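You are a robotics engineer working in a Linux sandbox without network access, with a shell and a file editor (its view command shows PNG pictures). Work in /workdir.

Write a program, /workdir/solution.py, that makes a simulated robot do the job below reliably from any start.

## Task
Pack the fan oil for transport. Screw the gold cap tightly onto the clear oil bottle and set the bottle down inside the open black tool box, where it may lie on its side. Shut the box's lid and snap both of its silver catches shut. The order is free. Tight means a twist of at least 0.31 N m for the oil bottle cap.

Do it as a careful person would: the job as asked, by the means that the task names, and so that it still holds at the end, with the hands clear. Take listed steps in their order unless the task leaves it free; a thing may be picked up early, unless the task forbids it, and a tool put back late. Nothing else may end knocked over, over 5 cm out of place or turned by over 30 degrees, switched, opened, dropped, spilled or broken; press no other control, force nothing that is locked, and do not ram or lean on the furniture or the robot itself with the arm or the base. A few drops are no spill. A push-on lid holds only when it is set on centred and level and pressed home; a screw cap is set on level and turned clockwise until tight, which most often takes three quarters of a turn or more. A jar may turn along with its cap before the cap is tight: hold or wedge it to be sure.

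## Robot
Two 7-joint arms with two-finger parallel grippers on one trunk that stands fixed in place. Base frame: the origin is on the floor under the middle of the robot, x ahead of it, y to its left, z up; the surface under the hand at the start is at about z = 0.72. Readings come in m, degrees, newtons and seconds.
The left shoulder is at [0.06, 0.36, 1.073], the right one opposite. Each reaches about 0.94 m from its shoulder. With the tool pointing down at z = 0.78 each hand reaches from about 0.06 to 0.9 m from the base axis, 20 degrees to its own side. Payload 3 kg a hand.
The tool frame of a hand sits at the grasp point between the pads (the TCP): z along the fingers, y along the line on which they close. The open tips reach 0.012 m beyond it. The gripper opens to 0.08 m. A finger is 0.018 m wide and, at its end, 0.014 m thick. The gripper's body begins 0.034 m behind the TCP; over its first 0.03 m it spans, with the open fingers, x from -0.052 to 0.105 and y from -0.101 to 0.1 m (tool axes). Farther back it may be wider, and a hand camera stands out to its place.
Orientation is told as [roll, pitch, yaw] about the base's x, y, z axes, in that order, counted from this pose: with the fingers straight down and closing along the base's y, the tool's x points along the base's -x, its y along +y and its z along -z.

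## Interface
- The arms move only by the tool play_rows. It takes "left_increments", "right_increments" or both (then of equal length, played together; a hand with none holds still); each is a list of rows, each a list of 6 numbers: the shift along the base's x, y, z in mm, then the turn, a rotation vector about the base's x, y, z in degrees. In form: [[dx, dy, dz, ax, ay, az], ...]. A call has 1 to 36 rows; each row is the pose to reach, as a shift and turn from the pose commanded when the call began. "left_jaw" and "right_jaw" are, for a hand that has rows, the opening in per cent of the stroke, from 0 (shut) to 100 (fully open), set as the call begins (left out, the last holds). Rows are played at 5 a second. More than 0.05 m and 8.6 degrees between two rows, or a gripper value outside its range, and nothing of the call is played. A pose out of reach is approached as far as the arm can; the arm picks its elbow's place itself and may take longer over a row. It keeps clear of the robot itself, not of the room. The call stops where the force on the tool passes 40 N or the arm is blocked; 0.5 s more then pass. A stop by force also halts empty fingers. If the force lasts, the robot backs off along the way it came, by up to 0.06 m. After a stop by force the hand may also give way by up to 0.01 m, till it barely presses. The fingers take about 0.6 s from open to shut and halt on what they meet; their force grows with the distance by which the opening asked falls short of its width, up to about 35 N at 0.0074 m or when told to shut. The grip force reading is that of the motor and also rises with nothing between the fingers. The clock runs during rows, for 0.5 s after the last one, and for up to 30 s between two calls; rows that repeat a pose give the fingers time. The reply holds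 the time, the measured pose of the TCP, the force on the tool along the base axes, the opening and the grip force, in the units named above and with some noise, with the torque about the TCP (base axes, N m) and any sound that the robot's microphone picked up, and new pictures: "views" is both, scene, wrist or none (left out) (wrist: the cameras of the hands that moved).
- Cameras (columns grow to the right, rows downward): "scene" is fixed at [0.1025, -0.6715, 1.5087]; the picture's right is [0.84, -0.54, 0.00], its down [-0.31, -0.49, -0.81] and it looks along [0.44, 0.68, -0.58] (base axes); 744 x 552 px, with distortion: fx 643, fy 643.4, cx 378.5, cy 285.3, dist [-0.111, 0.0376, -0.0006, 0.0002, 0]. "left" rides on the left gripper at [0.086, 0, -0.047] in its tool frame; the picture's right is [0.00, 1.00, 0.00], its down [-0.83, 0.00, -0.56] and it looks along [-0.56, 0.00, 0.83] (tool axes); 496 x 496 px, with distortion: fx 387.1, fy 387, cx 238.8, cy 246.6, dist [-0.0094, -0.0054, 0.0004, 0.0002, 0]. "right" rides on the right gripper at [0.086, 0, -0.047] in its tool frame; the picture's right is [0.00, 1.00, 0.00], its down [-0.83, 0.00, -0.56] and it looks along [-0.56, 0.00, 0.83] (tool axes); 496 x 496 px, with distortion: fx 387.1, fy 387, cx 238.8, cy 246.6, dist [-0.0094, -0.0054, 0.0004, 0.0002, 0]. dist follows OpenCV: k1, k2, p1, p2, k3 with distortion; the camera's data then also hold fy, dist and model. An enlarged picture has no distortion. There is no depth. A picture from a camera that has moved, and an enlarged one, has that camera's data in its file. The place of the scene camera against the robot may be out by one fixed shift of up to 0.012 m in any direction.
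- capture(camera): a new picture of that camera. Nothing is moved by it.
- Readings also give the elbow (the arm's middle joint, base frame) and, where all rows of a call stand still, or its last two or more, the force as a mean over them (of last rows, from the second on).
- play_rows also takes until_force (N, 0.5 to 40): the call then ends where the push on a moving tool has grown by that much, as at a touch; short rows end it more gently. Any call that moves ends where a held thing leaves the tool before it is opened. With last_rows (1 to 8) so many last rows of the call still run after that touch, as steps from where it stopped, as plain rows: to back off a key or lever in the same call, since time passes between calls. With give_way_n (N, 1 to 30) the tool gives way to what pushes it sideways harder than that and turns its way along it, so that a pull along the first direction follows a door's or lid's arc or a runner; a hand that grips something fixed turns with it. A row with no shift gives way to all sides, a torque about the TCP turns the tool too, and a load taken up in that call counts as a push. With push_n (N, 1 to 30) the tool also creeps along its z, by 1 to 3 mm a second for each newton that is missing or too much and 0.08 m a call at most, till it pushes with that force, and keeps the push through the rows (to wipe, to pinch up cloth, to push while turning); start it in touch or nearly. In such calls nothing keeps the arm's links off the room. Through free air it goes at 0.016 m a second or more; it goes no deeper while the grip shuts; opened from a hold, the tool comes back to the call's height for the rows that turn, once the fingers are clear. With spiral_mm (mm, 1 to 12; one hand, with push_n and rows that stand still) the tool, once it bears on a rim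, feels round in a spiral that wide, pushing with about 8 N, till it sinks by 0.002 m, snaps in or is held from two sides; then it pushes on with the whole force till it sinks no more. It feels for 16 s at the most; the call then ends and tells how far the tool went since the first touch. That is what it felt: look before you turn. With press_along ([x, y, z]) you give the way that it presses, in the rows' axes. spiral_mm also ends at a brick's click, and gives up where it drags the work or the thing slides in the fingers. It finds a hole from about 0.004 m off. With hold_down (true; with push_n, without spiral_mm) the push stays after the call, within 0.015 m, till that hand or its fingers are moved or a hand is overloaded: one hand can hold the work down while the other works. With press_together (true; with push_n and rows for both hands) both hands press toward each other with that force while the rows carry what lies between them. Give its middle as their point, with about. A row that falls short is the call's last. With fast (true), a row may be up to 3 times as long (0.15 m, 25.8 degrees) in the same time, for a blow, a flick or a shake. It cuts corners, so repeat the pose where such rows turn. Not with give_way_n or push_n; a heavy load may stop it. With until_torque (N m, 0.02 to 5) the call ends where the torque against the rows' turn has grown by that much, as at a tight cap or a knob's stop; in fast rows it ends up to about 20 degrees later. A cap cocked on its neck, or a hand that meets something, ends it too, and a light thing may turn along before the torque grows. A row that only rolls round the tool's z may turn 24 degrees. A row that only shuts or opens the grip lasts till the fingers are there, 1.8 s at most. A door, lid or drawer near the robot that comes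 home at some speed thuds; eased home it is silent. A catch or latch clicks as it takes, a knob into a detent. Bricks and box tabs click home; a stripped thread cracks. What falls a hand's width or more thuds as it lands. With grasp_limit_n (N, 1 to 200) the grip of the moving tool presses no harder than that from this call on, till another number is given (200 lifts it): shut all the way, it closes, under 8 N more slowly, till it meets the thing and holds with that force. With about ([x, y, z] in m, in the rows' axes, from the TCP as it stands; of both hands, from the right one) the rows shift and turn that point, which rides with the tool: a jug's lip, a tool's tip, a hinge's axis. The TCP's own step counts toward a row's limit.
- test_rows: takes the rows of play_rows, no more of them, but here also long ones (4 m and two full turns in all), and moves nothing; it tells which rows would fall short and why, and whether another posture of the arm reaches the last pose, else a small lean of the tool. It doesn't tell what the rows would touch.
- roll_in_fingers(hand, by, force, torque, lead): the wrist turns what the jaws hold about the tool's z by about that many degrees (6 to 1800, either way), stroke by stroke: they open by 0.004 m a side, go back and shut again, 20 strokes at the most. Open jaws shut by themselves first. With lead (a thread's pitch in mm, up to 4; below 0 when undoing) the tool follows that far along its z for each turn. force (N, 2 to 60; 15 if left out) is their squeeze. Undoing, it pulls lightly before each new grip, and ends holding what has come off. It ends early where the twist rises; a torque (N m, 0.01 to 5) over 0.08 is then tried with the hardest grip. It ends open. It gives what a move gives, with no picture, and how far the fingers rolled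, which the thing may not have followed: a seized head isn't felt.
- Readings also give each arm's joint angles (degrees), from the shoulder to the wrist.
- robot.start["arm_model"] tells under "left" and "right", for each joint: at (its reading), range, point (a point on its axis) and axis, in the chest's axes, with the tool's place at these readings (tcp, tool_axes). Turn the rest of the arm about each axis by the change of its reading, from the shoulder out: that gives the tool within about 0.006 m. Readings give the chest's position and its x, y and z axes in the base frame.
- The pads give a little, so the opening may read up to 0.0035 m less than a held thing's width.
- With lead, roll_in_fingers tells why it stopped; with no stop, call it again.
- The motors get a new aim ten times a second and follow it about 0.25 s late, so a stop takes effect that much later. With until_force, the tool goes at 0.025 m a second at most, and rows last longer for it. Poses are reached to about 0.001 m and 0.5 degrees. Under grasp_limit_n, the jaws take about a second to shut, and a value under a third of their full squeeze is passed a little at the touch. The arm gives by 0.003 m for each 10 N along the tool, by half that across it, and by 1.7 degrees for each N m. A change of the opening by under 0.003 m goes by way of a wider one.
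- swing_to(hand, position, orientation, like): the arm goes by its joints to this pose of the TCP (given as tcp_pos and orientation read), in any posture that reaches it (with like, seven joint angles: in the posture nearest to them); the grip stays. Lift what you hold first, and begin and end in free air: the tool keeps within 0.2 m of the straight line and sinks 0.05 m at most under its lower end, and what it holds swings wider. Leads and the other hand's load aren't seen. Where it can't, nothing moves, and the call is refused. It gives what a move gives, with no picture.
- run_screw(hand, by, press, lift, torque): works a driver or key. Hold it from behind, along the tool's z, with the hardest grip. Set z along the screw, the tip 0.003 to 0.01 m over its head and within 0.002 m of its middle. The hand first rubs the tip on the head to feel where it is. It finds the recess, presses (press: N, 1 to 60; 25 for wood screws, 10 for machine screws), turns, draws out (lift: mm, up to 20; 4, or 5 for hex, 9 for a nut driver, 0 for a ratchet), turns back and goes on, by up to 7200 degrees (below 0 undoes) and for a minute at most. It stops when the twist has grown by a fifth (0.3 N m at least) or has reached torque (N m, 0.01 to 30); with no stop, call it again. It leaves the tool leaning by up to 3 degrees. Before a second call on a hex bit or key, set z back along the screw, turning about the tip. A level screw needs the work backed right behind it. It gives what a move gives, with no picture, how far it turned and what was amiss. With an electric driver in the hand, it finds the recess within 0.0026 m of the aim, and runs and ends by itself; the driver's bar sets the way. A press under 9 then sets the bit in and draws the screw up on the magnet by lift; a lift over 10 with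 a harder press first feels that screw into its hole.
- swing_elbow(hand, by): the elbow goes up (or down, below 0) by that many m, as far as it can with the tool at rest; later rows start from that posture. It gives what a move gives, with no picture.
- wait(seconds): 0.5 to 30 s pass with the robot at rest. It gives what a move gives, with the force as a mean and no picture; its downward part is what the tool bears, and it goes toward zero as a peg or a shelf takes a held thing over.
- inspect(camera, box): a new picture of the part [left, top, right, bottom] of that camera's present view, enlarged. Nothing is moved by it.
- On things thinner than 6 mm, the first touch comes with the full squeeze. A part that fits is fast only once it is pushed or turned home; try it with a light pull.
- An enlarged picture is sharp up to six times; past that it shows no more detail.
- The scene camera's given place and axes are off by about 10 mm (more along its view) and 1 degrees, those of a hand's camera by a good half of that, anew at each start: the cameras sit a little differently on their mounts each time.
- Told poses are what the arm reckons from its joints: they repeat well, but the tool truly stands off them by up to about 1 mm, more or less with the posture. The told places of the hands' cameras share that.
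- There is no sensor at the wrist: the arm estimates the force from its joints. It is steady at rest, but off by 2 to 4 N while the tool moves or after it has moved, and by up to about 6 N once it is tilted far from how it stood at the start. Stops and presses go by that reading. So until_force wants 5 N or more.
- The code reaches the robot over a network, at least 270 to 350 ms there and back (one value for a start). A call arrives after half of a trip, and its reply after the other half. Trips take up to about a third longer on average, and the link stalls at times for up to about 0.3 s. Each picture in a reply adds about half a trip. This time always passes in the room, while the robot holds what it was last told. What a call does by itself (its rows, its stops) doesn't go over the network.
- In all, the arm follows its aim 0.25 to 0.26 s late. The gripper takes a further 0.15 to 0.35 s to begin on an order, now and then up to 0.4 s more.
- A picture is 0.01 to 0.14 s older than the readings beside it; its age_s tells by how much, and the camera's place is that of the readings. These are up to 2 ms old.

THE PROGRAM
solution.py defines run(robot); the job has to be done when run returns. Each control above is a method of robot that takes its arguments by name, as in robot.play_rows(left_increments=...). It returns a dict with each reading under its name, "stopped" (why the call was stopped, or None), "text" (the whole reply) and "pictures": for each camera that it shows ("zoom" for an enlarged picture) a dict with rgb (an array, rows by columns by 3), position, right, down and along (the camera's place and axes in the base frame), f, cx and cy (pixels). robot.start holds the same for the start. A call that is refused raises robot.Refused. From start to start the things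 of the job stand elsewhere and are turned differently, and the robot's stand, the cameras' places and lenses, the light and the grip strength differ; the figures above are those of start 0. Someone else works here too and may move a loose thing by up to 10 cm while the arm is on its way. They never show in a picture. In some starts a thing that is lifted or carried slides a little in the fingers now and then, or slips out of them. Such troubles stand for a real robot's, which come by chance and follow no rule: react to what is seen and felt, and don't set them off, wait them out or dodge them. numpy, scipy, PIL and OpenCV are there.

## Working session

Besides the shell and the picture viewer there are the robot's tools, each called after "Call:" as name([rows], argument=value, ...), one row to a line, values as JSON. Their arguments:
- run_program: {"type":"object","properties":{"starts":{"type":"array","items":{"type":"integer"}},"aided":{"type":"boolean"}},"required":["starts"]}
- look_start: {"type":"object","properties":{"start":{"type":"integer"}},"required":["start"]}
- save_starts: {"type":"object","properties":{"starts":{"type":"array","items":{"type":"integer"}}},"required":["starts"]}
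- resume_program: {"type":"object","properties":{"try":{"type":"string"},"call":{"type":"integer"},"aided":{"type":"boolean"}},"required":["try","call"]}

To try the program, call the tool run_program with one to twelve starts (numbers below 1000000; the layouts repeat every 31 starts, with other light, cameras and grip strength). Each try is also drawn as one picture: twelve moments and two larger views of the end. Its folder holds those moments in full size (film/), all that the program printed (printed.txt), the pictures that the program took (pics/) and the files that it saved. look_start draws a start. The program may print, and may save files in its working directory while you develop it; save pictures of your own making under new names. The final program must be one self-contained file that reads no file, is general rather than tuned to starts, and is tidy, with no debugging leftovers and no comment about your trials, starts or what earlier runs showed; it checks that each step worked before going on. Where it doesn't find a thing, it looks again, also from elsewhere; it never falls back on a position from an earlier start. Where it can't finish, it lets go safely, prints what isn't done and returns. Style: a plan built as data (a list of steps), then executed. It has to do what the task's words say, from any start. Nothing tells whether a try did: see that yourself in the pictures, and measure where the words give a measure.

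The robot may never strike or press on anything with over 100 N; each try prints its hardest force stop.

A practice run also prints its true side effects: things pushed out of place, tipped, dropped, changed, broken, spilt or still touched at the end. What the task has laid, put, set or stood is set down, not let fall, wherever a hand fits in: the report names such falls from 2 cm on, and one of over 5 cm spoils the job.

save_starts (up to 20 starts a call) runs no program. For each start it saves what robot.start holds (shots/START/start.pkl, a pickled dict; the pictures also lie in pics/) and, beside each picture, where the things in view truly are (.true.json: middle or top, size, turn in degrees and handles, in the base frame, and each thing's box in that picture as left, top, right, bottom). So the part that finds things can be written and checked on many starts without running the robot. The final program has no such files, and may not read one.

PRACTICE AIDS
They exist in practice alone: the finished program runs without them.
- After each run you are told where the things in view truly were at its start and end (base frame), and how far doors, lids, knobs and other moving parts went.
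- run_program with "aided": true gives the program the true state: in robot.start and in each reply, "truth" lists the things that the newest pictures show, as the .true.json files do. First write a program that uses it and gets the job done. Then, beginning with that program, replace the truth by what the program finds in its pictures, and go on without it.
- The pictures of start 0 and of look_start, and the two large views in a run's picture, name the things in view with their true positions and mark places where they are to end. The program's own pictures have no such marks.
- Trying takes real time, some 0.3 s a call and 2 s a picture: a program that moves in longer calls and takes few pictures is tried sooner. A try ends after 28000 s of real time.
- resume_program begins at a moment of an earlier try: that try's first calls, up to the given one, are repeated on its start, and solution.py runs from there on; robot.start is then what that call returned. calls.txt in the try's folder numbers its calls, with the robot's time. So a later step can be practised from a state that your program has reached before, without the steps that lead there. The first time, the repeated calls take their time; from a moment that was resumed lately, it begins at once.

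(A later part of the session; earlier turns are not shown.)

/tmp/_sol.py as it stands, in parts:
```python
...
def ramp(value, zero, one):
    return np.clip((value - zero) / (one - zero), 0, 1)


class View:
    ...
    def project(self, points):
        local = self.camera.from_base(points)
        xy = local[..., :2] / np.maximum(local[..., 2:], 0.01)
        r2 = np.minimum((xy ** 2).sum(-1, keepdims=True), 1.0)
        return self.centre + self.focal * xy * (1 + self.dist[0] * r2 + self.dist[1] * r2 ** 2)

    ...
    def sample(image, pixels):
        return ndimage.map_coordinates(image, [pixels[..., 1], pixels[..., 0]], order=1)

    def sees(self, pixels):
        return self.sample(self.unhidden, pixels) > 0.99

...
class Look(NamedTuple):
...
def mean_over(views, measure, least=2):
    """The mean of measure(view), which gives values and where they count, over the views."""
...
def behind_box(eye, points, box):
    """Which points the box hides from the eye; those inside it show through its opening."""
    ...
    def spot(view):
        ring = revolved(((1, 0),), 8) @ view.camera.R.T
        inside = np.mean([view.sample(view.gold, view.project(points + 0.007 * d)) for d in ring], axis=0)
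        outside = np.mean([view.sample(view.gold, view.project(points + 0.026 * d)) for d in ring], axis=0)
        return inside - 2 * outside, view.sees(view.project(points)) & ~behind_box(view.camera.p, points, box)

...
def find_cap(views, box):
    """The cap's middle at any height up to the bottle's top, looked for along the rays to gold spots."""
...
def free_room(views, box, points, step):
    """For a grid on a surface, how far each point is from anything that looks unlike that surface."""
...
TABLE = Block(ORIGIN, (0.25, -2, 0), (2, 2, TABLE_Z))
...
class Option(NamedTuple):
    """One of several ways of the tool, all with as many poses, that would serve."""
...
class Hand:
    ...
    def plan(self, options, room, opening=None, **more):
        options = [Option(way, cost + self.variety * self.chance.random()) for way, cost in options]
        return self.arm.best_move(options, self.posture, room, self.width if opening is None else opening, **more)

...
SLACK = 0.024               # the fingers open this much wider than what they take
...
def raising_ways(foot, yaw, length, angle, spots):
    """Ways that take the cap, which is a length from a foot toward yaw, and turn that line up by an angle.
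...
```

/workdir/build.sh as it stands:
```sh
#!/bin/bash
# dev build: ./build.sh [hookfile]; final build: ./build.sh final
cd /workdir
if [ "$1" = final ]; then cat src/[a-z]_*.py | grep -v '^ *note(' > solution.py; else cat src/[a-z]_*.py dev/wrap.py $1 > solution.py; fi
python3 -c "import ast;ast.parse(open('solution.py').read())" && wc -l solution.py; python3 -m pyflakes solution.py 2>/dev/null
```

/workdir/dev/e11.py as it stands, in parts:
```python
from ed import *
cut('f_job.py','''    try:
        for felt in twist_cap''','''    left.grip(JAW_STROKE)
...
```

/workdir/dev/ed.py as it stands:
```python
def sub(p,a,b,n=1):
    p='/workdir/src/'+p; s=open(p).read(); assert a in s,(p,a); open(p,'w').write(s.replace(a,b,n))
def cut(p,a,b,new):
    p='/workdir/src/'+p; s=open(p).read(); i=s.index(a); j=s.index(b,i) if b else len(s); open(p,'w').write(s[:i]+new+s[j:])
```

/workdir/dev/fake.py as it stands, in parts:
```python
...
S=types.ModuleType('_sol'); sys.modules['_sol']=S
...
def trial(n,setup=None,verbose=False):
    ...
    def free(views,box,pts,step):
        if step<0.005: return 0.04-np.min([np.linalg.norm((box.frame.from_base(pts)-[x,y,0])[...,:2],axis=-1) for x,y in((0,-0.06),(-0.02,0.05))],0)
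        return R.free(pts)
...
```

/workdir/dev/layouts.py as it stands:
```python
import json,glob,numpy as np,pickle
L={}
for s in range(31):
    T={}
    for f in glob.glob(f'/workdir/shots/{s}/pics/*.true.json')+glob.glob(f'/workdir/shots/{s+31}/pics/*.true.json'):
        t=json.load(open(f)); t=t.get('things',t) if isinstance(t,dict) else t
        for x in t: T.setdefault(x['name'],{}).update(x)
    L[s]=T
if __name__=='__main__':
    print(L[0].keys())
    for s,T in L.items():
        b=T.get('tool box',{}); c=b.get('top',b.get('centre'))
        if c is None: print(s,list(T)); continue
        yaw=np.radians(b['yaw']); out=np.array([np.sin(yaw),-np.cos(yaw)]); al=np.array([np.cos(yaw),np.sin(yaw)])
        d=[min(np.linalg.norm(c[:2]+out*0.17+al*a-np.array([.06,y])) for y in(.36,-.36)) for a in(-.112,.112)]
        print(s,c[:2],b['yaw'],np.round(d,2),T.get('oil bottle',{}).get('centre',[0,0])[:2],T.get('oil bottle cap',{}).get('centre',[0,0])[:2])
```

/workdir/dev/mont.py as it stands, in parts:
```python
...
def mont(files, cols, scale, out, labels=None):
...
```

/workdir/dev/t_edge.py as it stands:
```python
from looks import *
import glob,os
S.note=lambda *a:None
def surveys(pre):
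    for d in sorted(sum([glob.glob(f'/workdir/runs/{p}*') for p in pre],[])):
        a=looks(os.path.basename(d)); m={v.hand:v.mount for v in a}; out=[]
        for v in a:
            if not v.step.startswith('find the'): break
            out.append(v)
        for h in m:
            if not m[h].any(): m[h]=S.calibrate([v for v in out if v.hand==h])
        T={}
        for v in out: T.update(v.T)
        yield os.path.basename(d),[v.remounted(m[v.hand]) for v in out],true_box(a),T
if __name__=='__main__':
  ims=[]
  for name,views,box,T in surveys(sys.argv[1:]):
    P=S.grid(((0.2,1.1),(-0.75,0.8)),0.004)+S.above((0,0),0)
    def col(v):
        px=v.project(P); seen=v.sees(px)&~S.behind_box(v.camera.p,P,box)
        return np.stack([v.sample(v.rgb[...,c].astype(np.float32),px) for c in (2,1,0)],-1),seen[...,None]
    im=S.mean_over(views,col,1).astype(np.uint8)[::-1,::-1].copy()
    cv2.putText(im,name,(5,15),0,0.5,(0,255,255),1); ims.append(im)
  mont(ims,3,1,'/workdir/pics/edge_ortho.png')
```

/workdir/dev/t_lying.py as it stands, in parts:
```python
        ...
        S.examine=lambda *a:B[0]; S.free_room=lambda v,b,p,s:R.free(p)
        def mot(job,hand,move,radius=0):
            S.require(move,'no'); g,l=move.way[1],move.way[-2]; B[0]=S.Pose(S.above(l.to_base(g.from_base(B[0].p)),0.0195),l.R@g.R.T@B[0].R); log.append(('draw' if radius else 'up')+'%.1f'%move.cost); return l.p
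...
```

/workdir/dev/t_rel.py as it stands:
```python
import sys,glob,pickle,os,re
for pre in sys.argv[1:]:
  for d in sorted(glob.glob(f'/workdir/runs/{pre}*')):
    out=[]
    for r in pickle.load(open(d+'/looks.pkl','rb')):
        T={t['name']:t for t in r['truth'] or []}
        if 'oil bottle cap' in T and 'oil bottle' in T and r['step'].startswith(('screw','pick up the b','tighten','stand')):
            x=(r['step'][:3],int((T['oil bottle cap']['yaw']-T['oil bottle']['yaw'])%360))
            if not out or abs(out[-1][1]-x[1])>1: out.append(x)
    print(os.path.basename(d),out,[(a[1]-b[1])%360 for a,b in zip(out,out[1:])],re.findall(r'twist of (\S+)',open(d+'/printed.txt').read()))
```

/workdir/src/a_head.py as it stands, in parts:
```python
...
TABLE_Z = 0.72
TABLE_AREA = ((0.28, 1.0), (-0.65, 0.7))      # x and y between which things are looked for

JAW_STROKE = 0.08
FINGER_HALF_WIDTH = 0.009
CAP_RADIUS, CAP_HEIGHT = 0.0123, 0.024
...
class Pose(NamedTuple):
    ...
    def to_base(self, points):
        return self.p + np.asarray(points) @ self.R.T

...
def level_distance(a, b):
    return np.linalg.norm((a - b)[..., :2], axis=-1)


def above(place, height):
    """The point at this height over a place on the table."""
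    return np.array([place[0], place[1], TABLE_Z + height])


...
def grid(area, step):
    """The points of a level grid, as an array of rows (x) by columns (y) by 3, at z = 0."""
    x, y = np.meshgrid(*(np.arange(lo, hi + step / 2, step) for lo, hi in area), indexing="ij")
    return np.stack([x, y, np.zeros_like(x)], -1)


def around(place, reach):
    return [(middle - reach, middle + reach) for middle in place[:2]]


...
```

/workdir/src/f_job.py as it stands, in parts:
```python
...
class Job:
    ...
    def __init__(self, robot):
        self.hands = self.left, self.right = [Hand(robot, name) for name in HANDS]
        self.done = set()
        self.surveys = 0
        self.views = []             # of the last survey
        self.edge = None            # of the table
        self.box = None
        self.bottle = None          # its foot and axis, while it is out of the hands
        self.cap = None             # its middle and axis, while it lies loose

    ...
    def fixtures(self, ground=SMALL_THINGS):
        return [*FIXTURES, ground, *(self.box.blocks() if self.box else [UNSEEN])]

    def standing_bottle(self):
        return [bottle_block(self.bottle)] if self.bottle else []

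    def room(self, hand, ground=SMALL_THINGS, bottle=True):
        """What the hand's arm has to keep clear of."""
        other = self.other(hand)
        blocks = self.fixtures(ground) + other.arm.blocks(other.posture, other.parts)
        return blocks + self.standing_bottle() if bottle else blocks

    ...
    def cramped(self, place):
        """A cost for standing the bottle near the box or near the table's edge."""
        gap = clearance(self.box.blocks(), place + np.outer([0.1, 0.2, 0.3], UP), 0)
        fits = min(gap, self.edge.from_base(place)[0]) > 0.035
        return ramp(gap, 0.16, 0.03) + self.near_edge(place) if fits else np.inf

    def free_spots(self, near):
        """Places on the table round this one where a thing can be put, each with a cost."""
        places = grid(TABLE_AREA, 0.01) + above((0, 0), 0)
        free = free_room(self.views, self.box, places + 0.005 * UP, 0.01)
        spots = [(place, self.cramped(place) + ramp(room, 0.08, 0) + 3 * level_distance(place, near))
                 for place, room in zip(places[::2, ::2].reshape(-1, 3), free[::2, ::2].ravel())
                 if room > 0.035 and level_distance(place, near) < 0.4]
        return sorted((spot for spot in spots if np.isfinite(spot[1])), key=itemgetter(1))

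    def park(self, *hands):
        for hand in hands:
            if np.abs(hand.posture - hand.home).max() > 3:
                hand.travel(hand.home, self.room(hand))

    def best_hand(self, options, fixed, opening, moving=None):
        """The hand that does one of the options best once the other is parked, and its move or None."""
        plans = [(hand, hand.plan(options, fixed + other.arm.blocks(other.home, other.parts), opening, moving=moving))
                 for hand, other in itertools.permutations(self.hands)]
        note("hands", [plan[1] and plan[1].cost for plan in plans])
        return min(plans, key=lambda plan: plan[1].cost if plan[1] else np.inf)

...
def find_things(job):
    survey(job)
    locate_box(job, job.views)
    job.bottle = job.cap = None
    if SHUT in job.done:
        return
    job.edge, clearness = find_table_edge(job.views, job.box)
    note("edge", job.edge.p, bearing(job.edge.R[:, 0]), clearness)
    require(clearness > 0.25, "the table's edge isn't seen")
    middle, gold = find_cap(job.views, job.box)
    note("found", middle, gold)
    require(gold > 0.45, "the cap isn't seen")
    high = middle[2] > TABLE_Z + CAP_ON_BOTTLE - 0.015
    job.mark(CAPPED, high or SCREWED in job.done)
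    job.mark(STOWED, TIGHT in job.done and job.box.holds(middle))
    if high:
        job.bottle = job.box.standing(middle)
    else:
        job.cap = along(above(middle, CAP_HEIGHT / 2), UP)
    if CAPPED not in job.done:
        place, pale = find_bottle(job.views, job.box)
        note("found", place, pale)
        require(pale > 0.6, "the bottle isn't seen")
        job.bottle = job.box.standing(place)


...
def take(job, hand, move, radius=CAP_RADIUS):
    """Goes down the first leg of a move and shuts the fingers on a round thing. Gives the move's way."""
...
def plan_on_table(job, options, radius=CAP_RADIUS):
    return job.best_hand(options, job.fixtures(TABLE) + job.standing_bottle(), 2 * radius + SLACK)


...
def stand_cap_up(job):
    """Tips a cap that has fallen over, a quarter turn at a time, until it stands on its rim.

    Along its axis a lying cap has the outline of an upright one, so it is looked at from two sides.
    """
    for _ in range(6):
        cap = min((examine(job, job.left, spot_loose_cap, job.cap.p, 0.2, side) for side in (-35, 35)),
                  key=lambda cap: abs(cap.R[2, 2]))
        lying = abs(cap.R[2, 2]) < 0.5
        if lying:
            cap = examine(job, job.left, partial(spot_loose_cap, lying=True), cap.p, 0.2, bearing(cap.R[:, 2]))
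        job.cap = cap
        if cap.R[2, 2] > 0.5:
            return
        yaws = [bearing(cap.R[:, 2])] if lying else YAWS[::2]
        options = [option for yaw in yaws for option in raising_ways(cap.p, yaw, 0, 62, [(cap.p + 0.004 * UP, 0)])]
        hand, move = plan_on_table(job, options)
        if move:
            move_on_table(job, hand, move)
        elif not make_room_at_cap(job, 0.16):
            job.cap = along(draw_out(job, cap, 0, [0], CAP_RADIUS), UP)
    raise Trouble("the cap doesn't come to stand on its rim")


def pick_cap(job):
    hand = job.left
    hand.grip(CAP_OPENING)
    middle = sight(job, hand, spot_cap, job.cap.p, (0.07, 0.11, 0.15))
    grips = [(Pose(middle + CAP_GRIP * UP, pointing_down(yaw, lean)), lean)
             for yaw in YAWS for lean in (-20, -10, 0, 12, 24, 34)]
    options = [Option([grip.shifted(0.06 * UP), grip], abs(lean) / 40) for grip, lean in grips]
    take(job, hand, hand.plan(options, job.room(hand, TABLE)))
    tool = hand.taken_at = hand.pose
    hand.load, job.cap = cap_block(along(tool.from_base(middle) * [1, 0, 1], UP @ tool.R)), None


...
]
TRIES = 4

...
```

View /workdir/pics/v5_1579.png

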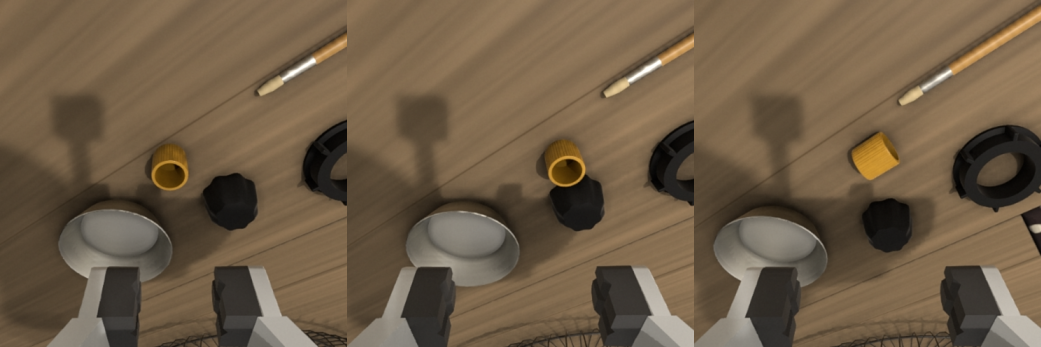

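```bash
cd /workdir/dev && cat > e12.py <<'EOF'
from ed import *
sub('a_head.py','''between which things are looked for
''','''between which things are looked for
MAP_STEP = 0.005
''')
sub('f_job.py','''        self.edge = None            # of the table
''','''        self.edge = None            # of the table
        self.free = None            # a map of how far each place on it is from any thing
''')
cut('f_job.py','    def free_spots(self','    def park(self','''    def gap_to_things(self, places):
        return ndimage.map_coordinates(self.free, (places[:, :2] - np.min(TABLE_AREA, axis=1)).T / MAP_STEP, order=1)

    def free_spots(self, near):
        """Places on the table round this one where a thing can be put, each with a cost, the best first."""
        places = grid(around(near, 0.3), 0.02).reshape(-1, 3) + above((0, 0), 0)
        spots = [(place, self.cramped(place) + ramp(gap, 0.08, 0) + 3 * level_distance(place, near))
                 for place, gap in zip(places, self.gap_to_things(places)) if gap > 0.035]
        return sorted((spot for spot in spots if np.isfinite(spot[1])), key=itemgetter(1))

    def among_things(self, options, radius):
        """Makes those ways dearer whose open fingers come down near other things."""
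        tips = np.outer([-1, 1], [0, radius + SLACK, 0])
        return [Option(way, cost + ramp(self.gap_to_things(way[1].to_base(tips)), 0.015, 0).sum())
                for way, cost in options]

''')
sub('f_job.py','''    middle, gold = find_cap(job.views, job.box)
''','''    job.free = free_room(job.views, job.box, grid(TABLE_AREA, MAP_STEP) + above((0, 0), 0.008), MAP_STEP)
    middle, gold = find_cap(job.views, job.box)
''')
sub('f_job.py','''    return job.best_hand(options, job.fixtures(TABLE) + job.standing_bottle(), 2 * radius + SLACK)''',
'''    fixed = job.fixtures(TABLE) + job.standing_bottle()
    return job.best_hand(job.among_things(options, radius), fixed, 2 * radius + SLACK)''')
sub('f_job.py','take(job, hand, hand.plan(options, job.room(hand, TABLE)))','take(job, hand, hand.plan(job.among_things(options, CAP_RADIUS), job.room(hand, TABLE)))')
sub('f_job.py','raising_ways(cap.p, yaw, 0, 62,','raising_ways(cap.p, yaw, 0, 70,')
sub('f_job.py','TRIES = 4','TRIES = 5')
s=open('fake.py').read().replace('if step<0.005:','if step<0.0045:'); open('fake.py','w').write(s)
for f in ('t_lying.py','t_capdrop.py'):
    s=open(f).read().replace("        def mot(","        job.free=S.free_room(0,0,S.grid(S.TABLE_AREA,S.MAP_STEP)+S.above((0,0),0.008),0)\n        def mot("); open(f,'w').write(s)
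EOF
python3 e12.py; cat > t_free.py <<'EOF'
from t_edge import *
ims=[]
for name,views,box,T in surveys(sys.argv[1:]):
    P=S.grid(S.TABLE_AREA,S.MAP_STEP)+S.above((0,0),0.008); f=S.free_room(views,box,P,S.MAP_STEP)
    def col(v):
        px=v.project(P); seen=v.sees(px)&~S.behind_box(v.camera.p,P,box)
        return np.stack([v.sample(v.rgb[...,c].astype(np.float32),px) for c in (2,1,0)],-1),seen[...,None]
    im=S.mean_over(views,col,1).astype(np.uint8); im[...,2][f==0]=255; im[...,1][f>0.035]=190
    ims.append(im[::-1,::-1].copy())
mont(ims,3,1.4,'/workdir/pics/free_map.png')
EOF
python3 t_free.py 031 030 029_start1559; (python3 t_capdrop.py 1 $(seq 0 15) > /tmp/a.txt 2>&1 )& python3 t_capdrop.py 2 $(seq 16 30) > /tmp/b.txt 2>&1; wait; cat /tmp/a.txt /tmp/b.txt | grep -E "calls|XXX|Error" | cut -c1-200
```

```text
3 d0.20/0.07 room1.9 room0.6 draw4.2 room0.5 up0.8 |  | d0.20/0.09 XXX no0.0105
10 d0.12/0.06 room2.2 room0.5 draw3.0 room0.5 up1.4 | d0.11/0.05 XXX no0.0105 | up0.8
23 d0.12/0.06 room1.9 XXX no0.0123 | d0.26/0.11 room2.1 draw4.6 room0.5 up0.9 | 
26 d0.15/0.08 XXX no0.0105 | d0.08/0.12 XXX nopick | up0.7
```

View /workdir/pics/free_map.png

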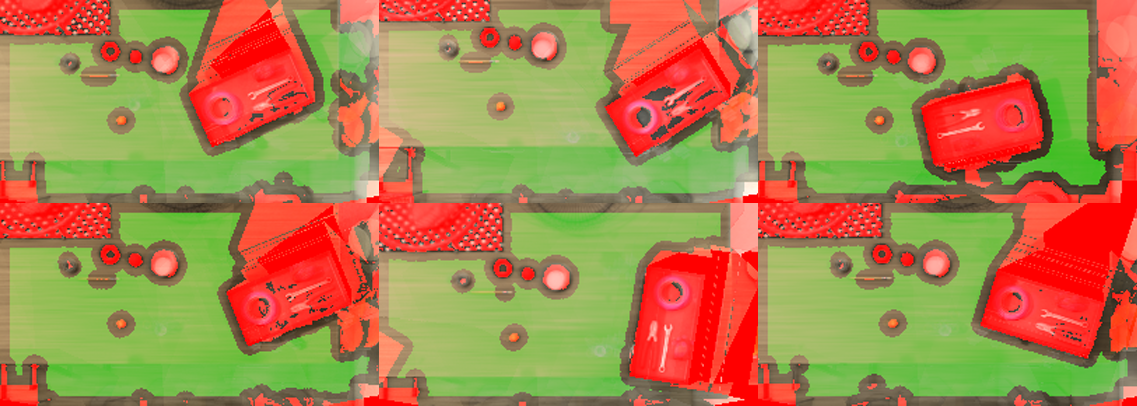

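```bash
cd /workdir && ./build.sh && rm -rf dev/src_v3 && cp -r src dev/src_v3 && cd dev && python3 fake.py 0 9 | cut -c1-200; python3 -c "print([3100+i for i in (0,5,6,8,9,10,16,19,20,22,27,30)])"
```

```text
1900 solution.py
[3100, 3105, 3106, 3108, 3109, 3110, 3116, 3119, 3120, 3122, 3127, 3130]
```

Call:
run_program(starts=[3100,3105,3106,3108,3109,3110,3116,3119,3120,3122,3127,3130], aided=true)

```text
start 3100: the program ran to its end; ended at 445 s after 246 calls; force stops 0; side effects: none; picture: runs/032_start3100/film.png
truly, at the start (base frame, m): oil bottle middle [0.566, 0.371, 0.786], turned -131.0 degrees; tool box top [0.593, -0.162, 0.724], turned -82.0 degrees; tool box lid middle [0.766, -0.136, 0.938], turned to 105.0 degrees (shut 0.0, open 105.0); right tool box catch middle [0.483, -0.292, 0.828], turned to 60.1 degrees (shut 0.0, open 100.0); left tool box catch middle [0.45, -0.07, 0.828], turned to 60.1 degrees (shut 0.0, open 100.0)
truly, at the end (base frame, m): tool box lid middle [0.591, -0.162, 0.887], turned to -0.0 degrees (shut 0.0, open 105.0); right tool box catch middle [0.496, -0.289, 0.843], turned to 0.1 degrees (shut 0.0, open 100.0)
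truly, parts that move: tool box lid turns from 0 (shut) to 105 (open) degrees: 105 at the start, -0 to 105 on the way, -0 at the end; right tool box catch turns from 0 (shut) to 100 (open) degrees: 60.1 at the start, 0.1 to 60.4 on the way, 0.1 at the end; left tool box catch turns from 0 (shut) to 100 (open) degrees: 60.1 at the start, 0 to 60.3 on the way, 0 at the end; left table drawer slides from 0 (shut) to 300 (open) mm: 0 at the start, 0 to 0 on the way, 0 at the end; rim ring clip turns from 0 (shut) to 80 (open) degrees: 80 at the start, 80 to 80 on the way, 80 at the end; right table drawer slides from 0 (shut) to 300 (open) mm: 0 at the start, 0 to 0 on the way, 0 at the end
The cap took a twist of 0.66 N m.
The oil is packed.

start 3105: the program ran to its end; ended at 425 s after 212 calls; force stops 0; side effects: none; picture: runs/032_start3105/film.png
truly, at the start (base frame, m): oil bottle middle [0.511, 0.268, 0.786], turned 66.0 degrees; tool box top [0.642, -0.246, 0.724], turned -94.0 degrees; tool box lid middle [0.816, -0.257, 0.938], turned to 105.0 degrees (shut 0.0, open 105.0); right tool box catch middle [0.507, -0.349, 0.828], turned to 60.1 degrees (shut 0.0, open 100.0); left tool box catch middle [0.521, -0.126, 0.828], turned to 60.1 degrees (shut 0.0, open 100.0)
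truly, at the end (base frame, m): oil bottle middle [0.695, -0.249, 0.79], turned -77.0 degrees; tool box lid middle [0.64, -0.246, 0.887], turned to -0.0 degrees (shut 0.0, open 105.0); right tool box catch middle [0.521, -0.351, 0.843], turned to 0.1 degrees (shut 0.0, open 100.0); left tool box catch middle [0.535, -0.127, 0.843], turned to 0.0 degrees (shut 0.0, open 100.0)
truly, parts that move: tool box lid turns from 0 (shut) to 105 (open) degrees: 105 at the start, -0 to 105 on the way, -0 at the end; right tool box catch turns from 0 (shut) to 100 (open) degrees: 60.1 at the start, 0.1 to 60.4 on the way, 0.1 at the end; left tool box catch turns from 0 (shut) to 100 (open) degrees: 60.1 at the start, 0 to 60.3 on the way, 0 at the end; left table drawer slides from 0 (shut) to 300 (open) mm: 0 at the start, 0 to 0 on the way, 0 at the end; right table drawer slides from 0 (shut) to 300 (open) mm: 0 at the start, 0 to 0 on the way, 0 at the end; rim ring clip turns from 0 (shut) to 80 (open) degrees: 80 at the start, 80 to 80 on the way, 80 at the end
The cap took a twist of 0.46 N m.
The oil is packed.

start 3106: the program ran to its end; ended at 416 s after 205 calls; force stops 0; side effects: none; picture: runs/032_start3106/film.png
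truly, at the start (base frame, m): oil bottle middle [0.659, 0.203, 0.786], turned -109.0 degrees; tool box top [0.614, -0.253, 0.724], turned 83.0 degrees; tool box lid middle [0.441, -0.232, 0.938], turned to 105.0 degrees (shut 0.0, open 105.0); right tool box catch middle [0.755, -0.157, 0.828], turned to 60.1 degrees (shut 0.0, open 100.0); left tool box catch middle [0.728, -0.38, 0.828], turned to 60.1 degrees (shut 0.0, open 100.0)
truly, at the end (base frame, m): tool box lid middle [0.616, -0.253, 0.887], turned to -0.0 degrees (shut 0.0, open 105.0); right tool box catch middle [0.74, -0.155, 0.843], turned to 0.0 degrees (shut 0.0, open 100.0); left tool box catch middle [0.714, -0.377, 0.843], turned to 0.0 degrees (shut 0.0, open 100.0)
truly, parts that move: tool box lid turns from 0 (shut) to 105 (open) degrees: 105 at the start, -0 to 105 on the way, -0 at the end; right tool box catch turns from 0 (shut) to 100 (open) degrees: 60.1 at the start, 0 to 60.4 on the way, 0 at the end; left tool box catch turns from 0 (shut) to 100 (open) degrees: 60.1 at the start, 0 to 60.3 on the way, 0 at the end; left table drawer slides from 0 (shut) to 300 (open) mm: 0 at the start, 0 to 0 on the way, 0 at the end; rim ring clip turns from 0 (shut) to 80 (open) degrees: 80 at the start, 80 to 80 on the way, 80 at the end; right table drawer slides from 0 (shut) to 300 (open) mm: 0 at the start, 0 to 0 on the way, 0 at the end
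The cap took a twist of 0.42 N m.
The oil is packed.

start 3108: the program ran to its end; ended at 453 s after 228 calls; force stops 0; side effects: none; picture: runs/032_start3108/film.png
truly, at the start (base frame, m): oil bottle middle [0.603, 0.344, 0.786], turned -114.0 degrees; tool box top [0.647, -0.231, 0.724], turned -77.0 degrees; tool box lid middle [0.817, -0.191, 0.938], turned to 105.0 degrees (shut 0.0, open 105.0); right tool box catch middle [0.548, -0.37, 0.828], turned to 60.1 degrees (shut 0.0, open 100.0); left tool box catch middle [0.496, -0.152, 0.828], turned to 60.1 degrees (shut 0.0, open 100.0)
truly, at the end (base frame, m): tool box lid middle [0.645, -0.231, 0.887], turned to -0.0 degrees (shut 0.0, open 105.0); right tool box catch middle [0.562, -0.366, 0.843], turned to 0.0 degrees (shut 0.0, open 100.0); left tool box catch middle [0.51, -0.148, 0.843], turned to 0.1 degrees (shut 0.0, open 100.0)
truly, parts that move: tool box lid turns from 0 (shut) to 105 (open) degrees: 105 at the start, -0 to 105 on the way, -0 at the end; right tool box catch turns from 0 (shut) to 100 (open) degrees: 60.1 at the start, 0 to 60.3 on the way, 0 at the end; left tool box catch turns from 0 (shut) to 100 (open) degrees: 60.1 at the start, 0.1 to 60.3 on the way, 0.1 at the end; left table drawer slides from 0 (shut) to 300 (open) mm: 0 at the start, 0 to 0 on the way, 0 at the end; rim ring clip turns from 0 (shut) to 80 (open) degrees: 80 at the start, 80 to 80 on the way, 80 at the end; right table drawer slides from 0 (shut) to 300 (open) mm: 0 at the start, 0 to 0 on the way, 0 at the end
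The cap took a twist of 0.41 N m.
The oil is packed.

start 3109: the program ran to its end; ended at 414 s after 210 calls; force stops 0; side effects: none; picture: runs/032_start3109/film.png
truly, at the start (base frame, m): oil bottle middle [0.626, 0.224, 0.786], turned -38.0 degrees; tool box top [0.653, -0.195, 0.724], turned -66.0 degrees; tool box lid middle [0.813, -0.125, 0.938], turned to 105.0 degrees (shut 0.0, open 105.0); right tool box catch middle [0.581, -0.349, 0.828], turned to 60.1 degrees (shut 0.0, open 100.0); left tool box catch middle [0.491, -0.144, 0.828], turned to 60.1 degrees (shut 0.0, open 100.0)
truly, at the end (base frame, m): tool box lid middle [0.651, -0.195, 0.887], turned to -0.0 degrees (shut 0.0, open 105.0); right tool box catch middle [0.593, -0.343, 0.843], turned to 0.0 degrees (shut 0.0, open 100.0); left tool box catch middle [0.503, -0.138, 0.843], turned to 0.0 degrees (shut 0.0, open 100.0)
truly, parts that move: tool box lid turns from 0 (shut) to 105 (open) degrees: 105 at the start, -0 to 105 on the way, -0 at the end; right tool box catch turns from 0 (shut) to 100 (open) degrees: 60.1 at the start, 0 to 60.3 on the way, 0 at the end; left tool box catch turns from 0 (shut) to 100 (open) degrees: 60.1 at the start, 0 to 60.3 on the way, 0 at the end; left table drawer slides from 0 (shut) to 300 (open) mm: 0 at the start, 0 to 0 on the way, 0 at the end; rim ring clip turns from 0 (shut) to 80 (open) degrees: 80 at the start, 80 to 80 on the way, 80 at the end; right table drawer slides from 0 (shut) to 300 (open) mm: 0 at the start, 0 to 0 on the way, 0 at the end
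The cap took a twist of 0.49 N m.
The oil is packed.

start 3110: the program ran to its end; ended at 434 s after 230 calls; force stops 0; side effects: none; picture: runs/032_start3110/film.png
truly, at the start (base frame, m): oil bottle middle [0.518, 0.043, 0.786], turned 14.0 degrees; tool box top [0.569, -0.231, 0.724], turned 82.0 degrees; tool box lid middle [0.396, -0.208, 0.938], turned to 105.0 degrees (shut 0.0, open 105.0); right tool box catch middle [0.711, -0.137, 0.828], turned to 60.1 degrees (shut 0.0, open 100.0); left tool box catch middle [0.681, -0.359, 0.828], turned to 60.1 degrees (shut 0.0, open 100.0)
truly, at the end (base frame, m): tool box lid middle [0.571, -0.231, 0.887], turned to -0.0 degrees (shut 0.0, open 105.0); right tool box catch middle [0.697, -0.135, 0.843], turned to 0.0 degrees (shut 0.0, open 100.0); left tool box catch middle [0.667, -0.357, 0.843], turned to 0.0 degrees (shut 0.0, open 100.0)
truly, parts that move: tool box lid turns from 0 (shut) to 105 (open) degrees: 105 at the start, -0 to 105 on the way, -0 at the end; right tool box catch turns from 0 (shut) to 100 (open) degrees: 60.1 at the start, 0 to 60.3 on the way, 0 at the end; left tool box catch turns from 0 (shut) to 100 (open) degrees: 60.1 at the start, 0 to 60.3 on the way, 0 at the end; left table drawer slides from 0 (shut) to 300 (open) mm: 0 at the start, 0 to 0 on the way, 0 at the end; rim ring clip turns from 0 (shut) to 80 (open) degrees: 80 at the start, 80 to 80 on the way, 80 at the end; right table drawer slides from 0 (shut) to 300 (open) mm: 0 at the start, 0 to 0 on the way, 0 at the end
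The cap took a twist of 0.49 N m.
The oil is packed.

start 3116: the program ran to its end; ended at 402 s after 202 calls; force stops 0; side effects: none; picture: runs/032_start3116/film.png
truly, at the start (base frame, m): oil bottle middle [0.487, 0.408, 0.786], turned 66.0 degrees; tool box top [0.521, -0.186, 0.724], turned 74.0 degrees; tool box lid middle [0.353, -0.139, 0.938], turned to 105.0 degrees (shut 0.0, open 105.0); right tool box catch middle [0.674, -0.113, 0.828], turned to 60.1 degrees (shut 0.0, open 100.0); left tool box catch middle [0.614, -0.328, 0.828], turned to 60.1 degrees (shut 0.0, open 100.0); tool box middle [0.522, -0.186, 0.781], turned 74.0 degrees
truly, at the end (base frame, m): tool box lid middle [0.523, -0.186, 0.887], turned to -0.0 degrees (shut 0.0, open 105.0); right tool box catch middle [0.661, -0.108, 0.843], turned to 0.1 degrees (shut 0.0, open 100.0); left tool box catch middle [0.601, -0.324, 0.843], turned to 0.1 degrees (shut 0.0, open 100.0)
truly, parts that move: tool box lid turns from 0 (shut) to 105 (open) degrees: 105 at the start, -0 to 105 on the way, -0 at the end; right tool box catch turns from 0 (shut) to 100 (open) degrees: 60.1 at the start, 0.1 to 60.3 on the way, 0.1 at the end; left tool box catch turns from 0 (shut) to 100 (open) degrees: 60.1 at the start, 0.1 to 60.3 on the way, 0.1 at the end; left table drawer slides from 0 (shut) to 300 (open) mm: 0 at the start, 0 to 0 on the way, 0 at the end; rim ring clip turns from 0 (shut) to 80 (open) degrees: 80 at the start, 80 to 80 on the way, 80 at the end
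The cap took a twist of 0.47 N m.
The oil is packed.

start 3119: the program ran to its end; ended at 395 s after 193 calls; force stops 0; side effects: none; picture: runs/032_start3119/film.png
truly, at the start (base frame, m): oil bottle middle [0.571, 0.314, 0.786], turned -171.0 degrees; tool box top [0.504, -0.184, 0.724], turned 106.0 degrees; tool box lid middle [0.336, -0.233, 0.938], turned to 105.0 degrees (shut 0.0, open 105.0); right tool box catch middle [0.596, -0.041, 0.828], turned to 60.1 degrees (shut 0.0, open 100.0); left tool box catch middle [0.658, -0.256, 0.828], turned to 60.1 degrees (shut 0.0, open 100.0); tool box middle [0.505, -0.184, 0.781], turned 106.0 degrees; masking tape middle [0.535, -0.29, 0.736], turned -74.0 degrees
truly, at the end (base frame, m): oil bottle middle [0.574, -0.199, 0.79], turned -54.0 degrees; tool box lid middle [0.506, -0.184, 0.887], turned to -0.0 degrees (shut 0.0, open 105.0); right tool box catch middle [0.583, -0.046, 0.843], turned to 0.0 degrees (shut 0.0, open 100.0); left tool box catch middle [0.645, -0.261, 0.843], turned to 0.0 degrees (shut 0.0, open 100.0)
truly, parts that move: tool box lid turns from 0 (shut) to 105 (open) degrees: 105 at the start, -0 to 105 on the way, -0 at the end; right tool box catch turns from 0 (shut) to 100 (open) degrees: 60.1 at the start, 0 to 60.3 on the way, 0 at the end; left tool box catch turns from 0 (shut) to 100 (open) degrees: 60.1 at the start, 0 to 60.3 on the way, 0 at the end; left table drawer slides from 0 (shut) to 300 (open) mm: 0 at the start, 0 to 0 on the way, 0 at the end; rim ring clip turns from 0 (shut) to 80 (open) degrees: 80 at the start, 80 to 80 on the way, 80 at the end
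The cap took a twist of 0.43 N m.
The oil is packed.

start 3120: the program ran to its end; ended at 405 s after 198 calls; force stops 0; side effects: none; picture: runs/032_start3120/film.png
truly, at the start (base frame, m): oil bottle middle [0.517, 0.299, 0.786], turned -113.0 degrees; tool box top [0.661, -0.326, 0.724], turned 135.0 degrees; tool box lid middle [0.538, -0.45, 0.938], turned to 105.0 degrees (shut 0.0, open 105.0); right tool box catch middle [0.671, -0.156, 0.828], turned to 60.1 degrees (shut 0.0, open 100.0); left tool box catch middle [0.831, -0.313, 0.828], turned to 60.1 degrees (shut 0.0, open 100.0)
truly, at the end (base frame, m): tool box lid middle [0.661, -0.325, 0.887], turned to -0.0 degrees (shut 0.0, open 105.0); right tool box catch middle [0.661, -0.167, 0.843], turned to 0.0 degrees (shut 0.0, open 100.0); left tool box catch middle [0.82, -0.325, 0.843], turned to 0.0 degrees (shut 0.0, open 100.0)
truly, parts that move: tool box lid turns from 0 (shut) to 105 (open) degrees: 105 at the start, -0 to 105 on the way, -0 at the end; right tool box catch turns from 0 (shut) to 100 (open) degrees: 60.1 at the start, 0 to 60.4 on the way, 0 at the end; left tool box catch turns from 0 (shut) to 100 (open) degrees: 60.1 at the start, 0 to 60.3 on the way, 0 at the end; left table drawer slides from 0 (shut) to 300 (open) mm: 0 at the start, 0 to 0 on the way, 0 at the end; rim ring clip turns from 0 (shut) to 80 (open) degrees: 80 at the start, 80 to 80 on the way, 80 at the end; right table drawer slides from 0 (shut) to 300 (open) mm: 0 at the start, 0 to 0 on the way, 0 at the end
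The cap took a twist of 0.42 N m.
The oil is packed.

start 3122: the program ran to its end; ended at 711 s after 347 calls; force stops 0; side effects: none; picture: runs/032_start3122/film.png
truly, at the start (base frame, m): oil bottle middle [0.608, 0.041, 0.786], turned -41.0 degrees; tool box top [0.729, -0.237, 0.724], turned -105.0 degrees; tool box lid middle [0.897, -0.284, 0.938], turned to 105.0 degrees (shut 0.0, open 105.0); right tool box catch middle [0.576, -0.311, 0.828], turned to 60.1 degrees (shut 0.0, open 100.0); left tool box catch middle [0.635, -0.095, 0.828], turned to 60.1 degrees (shut 0.0, open 100.0)
truly, at the end (base frame, m): oil bottle middle [0.778, -0.249, 0.79], turned -178.0 degrees; tool box lid middle [0.727, -0.237, 0.887], turned to -0.0 degrees (shut 0.0, open 105.0); right tool box catch middle [0.589, -0.315, 0.843], turned to 0.1 degrees (shut 0.0, open 100.0); left tool box catch middle [0.649, -0.099, 0.843], turned to 0.0 degrees (shut 0.0, open 100.0)
truly, parts that move: tool box lid turns from 0 (shut) to 105 (open) degrees: 105 at the start, -0 to 105 on the way, -0 at the end; right tool box catch turns from 0 (shut) to 100 (open) degrees: 60.1 at the start, 0.1 to 60.5 on the way, 0.1 at the end; left tool box catch turns from 0 (shut) to 100 (open) degrees: 60.1 at the start, 0 to 60.4 on the way, 0 at the end; left table drawer slides from 0 (shut) to 300 (open) mm: 0 at the start, 0 to 0 on the way, 0 at the end; right table drawer slides from 0 (shut) to 300 (open) mm: 0 at the start, 0 to 0 on the way, 0 at the end
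Couldn't set the cap on the bottle: the left hand lost what it held
Couldn't tighten the cap: the right hand fell short (out of reach)
Couldn't free the hands: the right hand fell short (out of reach)
Couldn't tighten the cap: the right hand fell short (out of reach)
Couldn't free the hands: the right hand fell short (out of reach)
The cap took a twist of 0.39 N m.
The oil is packed.

start 3127: the program ran to its end; ended at 312 s after 185 calls; force stops 0; side effects: oil bottle/cap on the floor; picture: runs/032_start3127/film.png
truly, at the start (base frame, m): oil bottle middle [0.505, -0.017, 0.786], turned 31.0 degrees; tool box top [0.615, -0.36, 0.724], turned -5.0 degrees; tool box lid middle [0.63, -0.186, 0.938], turned to 105.0 degrees (shut 0.0, open 105.0); right tool box catch middle [0.716, -0.497, 0.828], turned to 60.2 degrees (shut 0.0, open 100.0); left tool box catch middle [0.493, -0.478, 0.828], turned to 60.2 degrees (shut 0.0, open 100.0)
truly, at the end (base frame, m): oil bottle middle [0.505, -0.017, 0.786], turned 31.0 degrees; tool box top [0.615, -0.36, 0.724], turned -5.0 degrees; tool box lid middle [0.63, -0.186, 0.938], turned to 105.0 degrees (shut 0.0, open 105.0); right tool box catch middle [0.716, -0.497, 0.828], turned to 60.2 degrees (shut 0.0, open 100.0); left tool box catch middle [0.493, -0.478, 0.828], turned to 60.2 degrees (shut 0.0, open 100.0)
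truly, parts that move: tool box lid turns from 0 (shut) to 105 (open) degrees: 105 at the start, 105 to 105 on the way, 105 at the end; right tool box catch turns from 0 (shut) to 100 (open) degrees: 60.2 at the start, 60.2 to 60.2 on the way, 60.2 at the end; left tool box catch turns from 0 (shut) to 100 (open) degrees: 60.2 at the start, 60.2 to 60.2 on the way, 60.2 at the end; left table drawer slides from 0 (shut) to 300 (open) mm: 0 at the start, 0 to 0 on the way, 0 at the end; rim ring clip turns from 0 (shut) to 80 (open) degrees: 80 at the start, 80 to 80 on the way, 80 at the end
Couldn't set the cap on the bottle: the left hand lost what it held
Couldn't find the things: the cap isn't seen
Couldn't find the things: the cap isn't seen
Couldn't find the things: the cap isn't seen
Couldn't find the things: the cap isn't seen
Couldn't find the things: the cap isn't seen
Not achieved: the cap is tight; the bottle is in the box; the lid is shut; the left catch is shut; the right catch is shut

start 3130: the program ran to its end; ended at 417 s after 209 calls; force stops 0; side effects: none; picture: runs/032_start3130/film.png
truly, at the start (base frame, m): oil bottle middle [0.626, 0.211, 0.786], turned -171.0 degrees; tool box top [0.655, -0.278, 0.724], turned -103.0 degrees; tool box lid middle [0.825, -0.317, 0.938], turned to 105.0 degrees (shut 0.0, open 105.0); right tool box catch middle [0.505, -0.359, 0.828], turned to 60.1 degrees (shut 0.0, open 100.0); left tool box catch middle [0.555, -0.14, 0.828], turned to 60.1 degrees (shut 0.0, open 100.0)
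truly, at the end (base frame, m): oil bottle middle [0.703, -0.276, 0.79], turned 30.0 degrees; tool box lid middle [0.653, -0.278, 0.887], turned to -0.0 degrees (shut 0.0, open 105.0); right tool box catch middle [0.519, -0.362, 0.843], turned to 0.0 degrees (shut 0.0, open 100.0); left tool box catch middle [0.568, -0.144, 0.843], turned to 0.1 degrees (shut 0.0, open 100.0)
truly, parts that move: tool box lid turns from 0 (shut) to 105 (open) degrees: 105 at the start, -0 to 105 on the way, -0 at the end; right tool box catch turns from 0 (shut) to 100 (open) degrees: 60.1 at the start, 0 to 60.4 on the way, 0 at the end; left tool box catch turns from 0 (shut) to 100 (open) degrees: 60.1 at the start, 0.1 to 60.3 on the way, 0.1 at the end; left table drawer slides from 0 (shut) to 300 (open) mm: 0 at the start, 0 to 0 on the way, 0 at the end; rim ring clip turns from 0 (shut) to 80 (open) degrees: 80 at the start, 80 to 80 on the way, 80 at the end; right table drawer slides from 0 (shut) to 300 (open) mm: 0 at the start, 0 to 0 on the way, 0 at the end
The cap took a twist of 0.46 N m.
The oil is packed.
```

```bash
cd /workdir/dev; ls; ls ../runs 2>/dev/null | tail -15; cat out.sh; python3 t_rel.py 032; python3 dig.py 032
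```

```text
a.txt
b.txt
cal0.py
caps.pkl
common.py
dig.py
e1.py
e10.py
e11.py
e12.py
e2.py
e3.py
e4.py
e5.py
e6.py
e7.py
e8.py
e9.py
ed.py
exp.sh
fake.py
hook_capturn.py
hook_drop.py
hook_moved.py
kin0.py
layouts.py
load.py
looks.py
m1.png
mont.py
mounts.pkl
ortho0.py
out.sh
src_v1
src_v2
t_bias.py
t_bias2.py
t_cap3d.py
t_capatt.py
t_capdrop.py
t_catch.py
t_edge.py
t_edge2.py
t_edge3.py
t_free.py
t_hang.py
t_lid.py
t_lid2.py
t_lidstate.py
t_lying.py
t_plan.py
t_refind.py
t_rel.py
t_ring.py
t_shape.py
t_vis.py
tab.py
v1.py
v2.py
v3.py
v4.py
v5.py
vis0.py
wrap.py
xlib.py
031_start1567
031_start1578
031_start1579
032_start3100
032_start3105
032_start3106
032_start3108
032_start3109
032_start3110
032_start3116
032_start3119
032_start3120
032_start3122
032_start3127
032_start3130
#!/bin/bash
# out.sh RUN_DIR [from-pattern]
grep -E "^ *[0-9]+\.[0-9] |Error|Trouble" /workdir/runs/$1/out.txt | grep -v -E "look [0-9] " | sed -E 's/ ?(tlid=105.0|[rl]tch=60.1)//g; s/ +/ /g' | awk -v p="${2:-.}" '$0~p{f=1} f' | cut -c1-${3:-190}
032_start3100 [('scr', 265), ('pic', 22), ('tig', 356), ('sta', 0)] [243, 26, 356] ['0.66']
032_start3105 [('scr', 323), ('pic', 80), ('tig', 54)] [243, 26] ['0.46']
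032_start3106 [('scr', 259), ('pic', 15), ('tig', 349)] [244, 26] ['0.42']
032_start3108 [('scr', 264), ('pic', 21), ('tig', 354)] [243, 27] ['0.41']
032_start3109 [('scr', 67), ('pic', 184), ('tig', 157)] [243, 27] ['0.49']
032_start3110 [('scr', 166), ('scr', 76), ('scr', 348), ('pic', 283), ('tig', 257)] [90, 88, 65, 26] ['0.49']
032_start3116 [('scr', 69), ('pic', 186), ('tig', 159)] [243, 27] ['0.47']
032_start3119 [('scr', 215), ('pic', 333), ('tig', 306)] [242, 27] ['0.43']
032_start3120 [('scr', 151), ('pic', 271), ('tig', 241)] [240, 30] ['0.42']
032_start3122 [('scr', 75), ('pic', 192), ('tig', 165)] [243, 27] ['0.39']
032_start3127 [] [] []
032_start3130 [('scr', 186), ('pic', 303), ('tig', 276)] [243, 27] ['0.46']
032_3100 dabs 17 [1.3, 1.2, 0.2] sink [-3.2] tw [6] box 0.59 down [0, 8] gold ['0.92'] catch cc
032_3105 dabs 3 [-0.9, 0.5, -0.0] sink [-3.2] tw [16] box 0.61 down [0] gold ['0.99'] catch cc
032_3106 dabs 2 [-1.2, 0.7, 0.1] sink [-3.2] tw [17] box 0.63 down [0, 0] gold ['0.99'] catch cc
032_3108 dabs 4 [2.0, -0.7, -0.3] sink [-3.1] tw [16] box 0.67 down [0, 0] gold ['0.83'] catch cc SLID@14 [-1.0, -1.0, 0.0] t12 SLID@15 [-1.0, 0.0, -1.0] t12
032_3109 dabs 1 [0.3, -0.7, -0.1] sink [-2.8] tw [13] box 0.76 down [0] gold ['0.83'] catch cc
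032_3110 dabs 1 [0.1, -0.2, -0.1] sink [-1.2, -1.0, -0.5] tw [14] box 0.50 down [0, 0] gold ['0.99'] catch cc
032_3116 dabs 1 [0.2, 0.3, -0.1] sink [-3.0] tw [16] box 0.65 down [0, 0] gold ['0.99'] catch cc
032_3119 dabs 1 [0.8, 0.1, -0.2] sink [-2.9] tw [15] box 0.61 down [1] gold ['0.99'] catch cc
032_3120 dabs 6 [0.4, -1.4, 0.4] sink [-2.3] tw [15] box 0.48 down [1] gold ['0.99'] catch cc
032_3122 dabs 3 [1.3, 0.4, -0.0] sink [-3.4] tw [17] box 0.50 down [0, 0, 0] gold ['0.99'] catch cc SLID@24 [-25.0, 3.0, 120.0] t0 SLID@25 [-27.0, 3.0, 119.0] t0 
     92.0 ! 51 row 20 (left hand): the held thing left the tool; the commanded thud 
     92.0 TROUBLE the left hand lost what it held  
     307.8 TROUBLE the right hand fell short (out of reach)  
     316.1 TROUBLE the right hand fell short (out of reach)  
     412.3 TROUBLE the right hand fell short (out of reach)  
     421.8 TROUBLE the right hand fell short (out of reach) 
032_3127 sink [] tw [] box 0.64 down [] gold [] catch  
     81.9 ! 50 row 21 (left hand): the held thing left the tool; the commanded thud, thud, thud 
     81.9 TROUBLE the left hand lost what it held  
     128.7 TROUBLE the cap isn't seen  
     169.3 TROUBLE the cap isn't seen  
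     214.0 TROUBLE the cap isn't seen  
     261.1 TROUBLE the cap isn't seen  
     302.3 TROUBLE the cap isn't seen 
032_3130 dabs 2 [-0.1, 0.8, -0.0] sink [-2.1] tw [16] box 0.53 down [0] gold ['0.99'] catch cc
```

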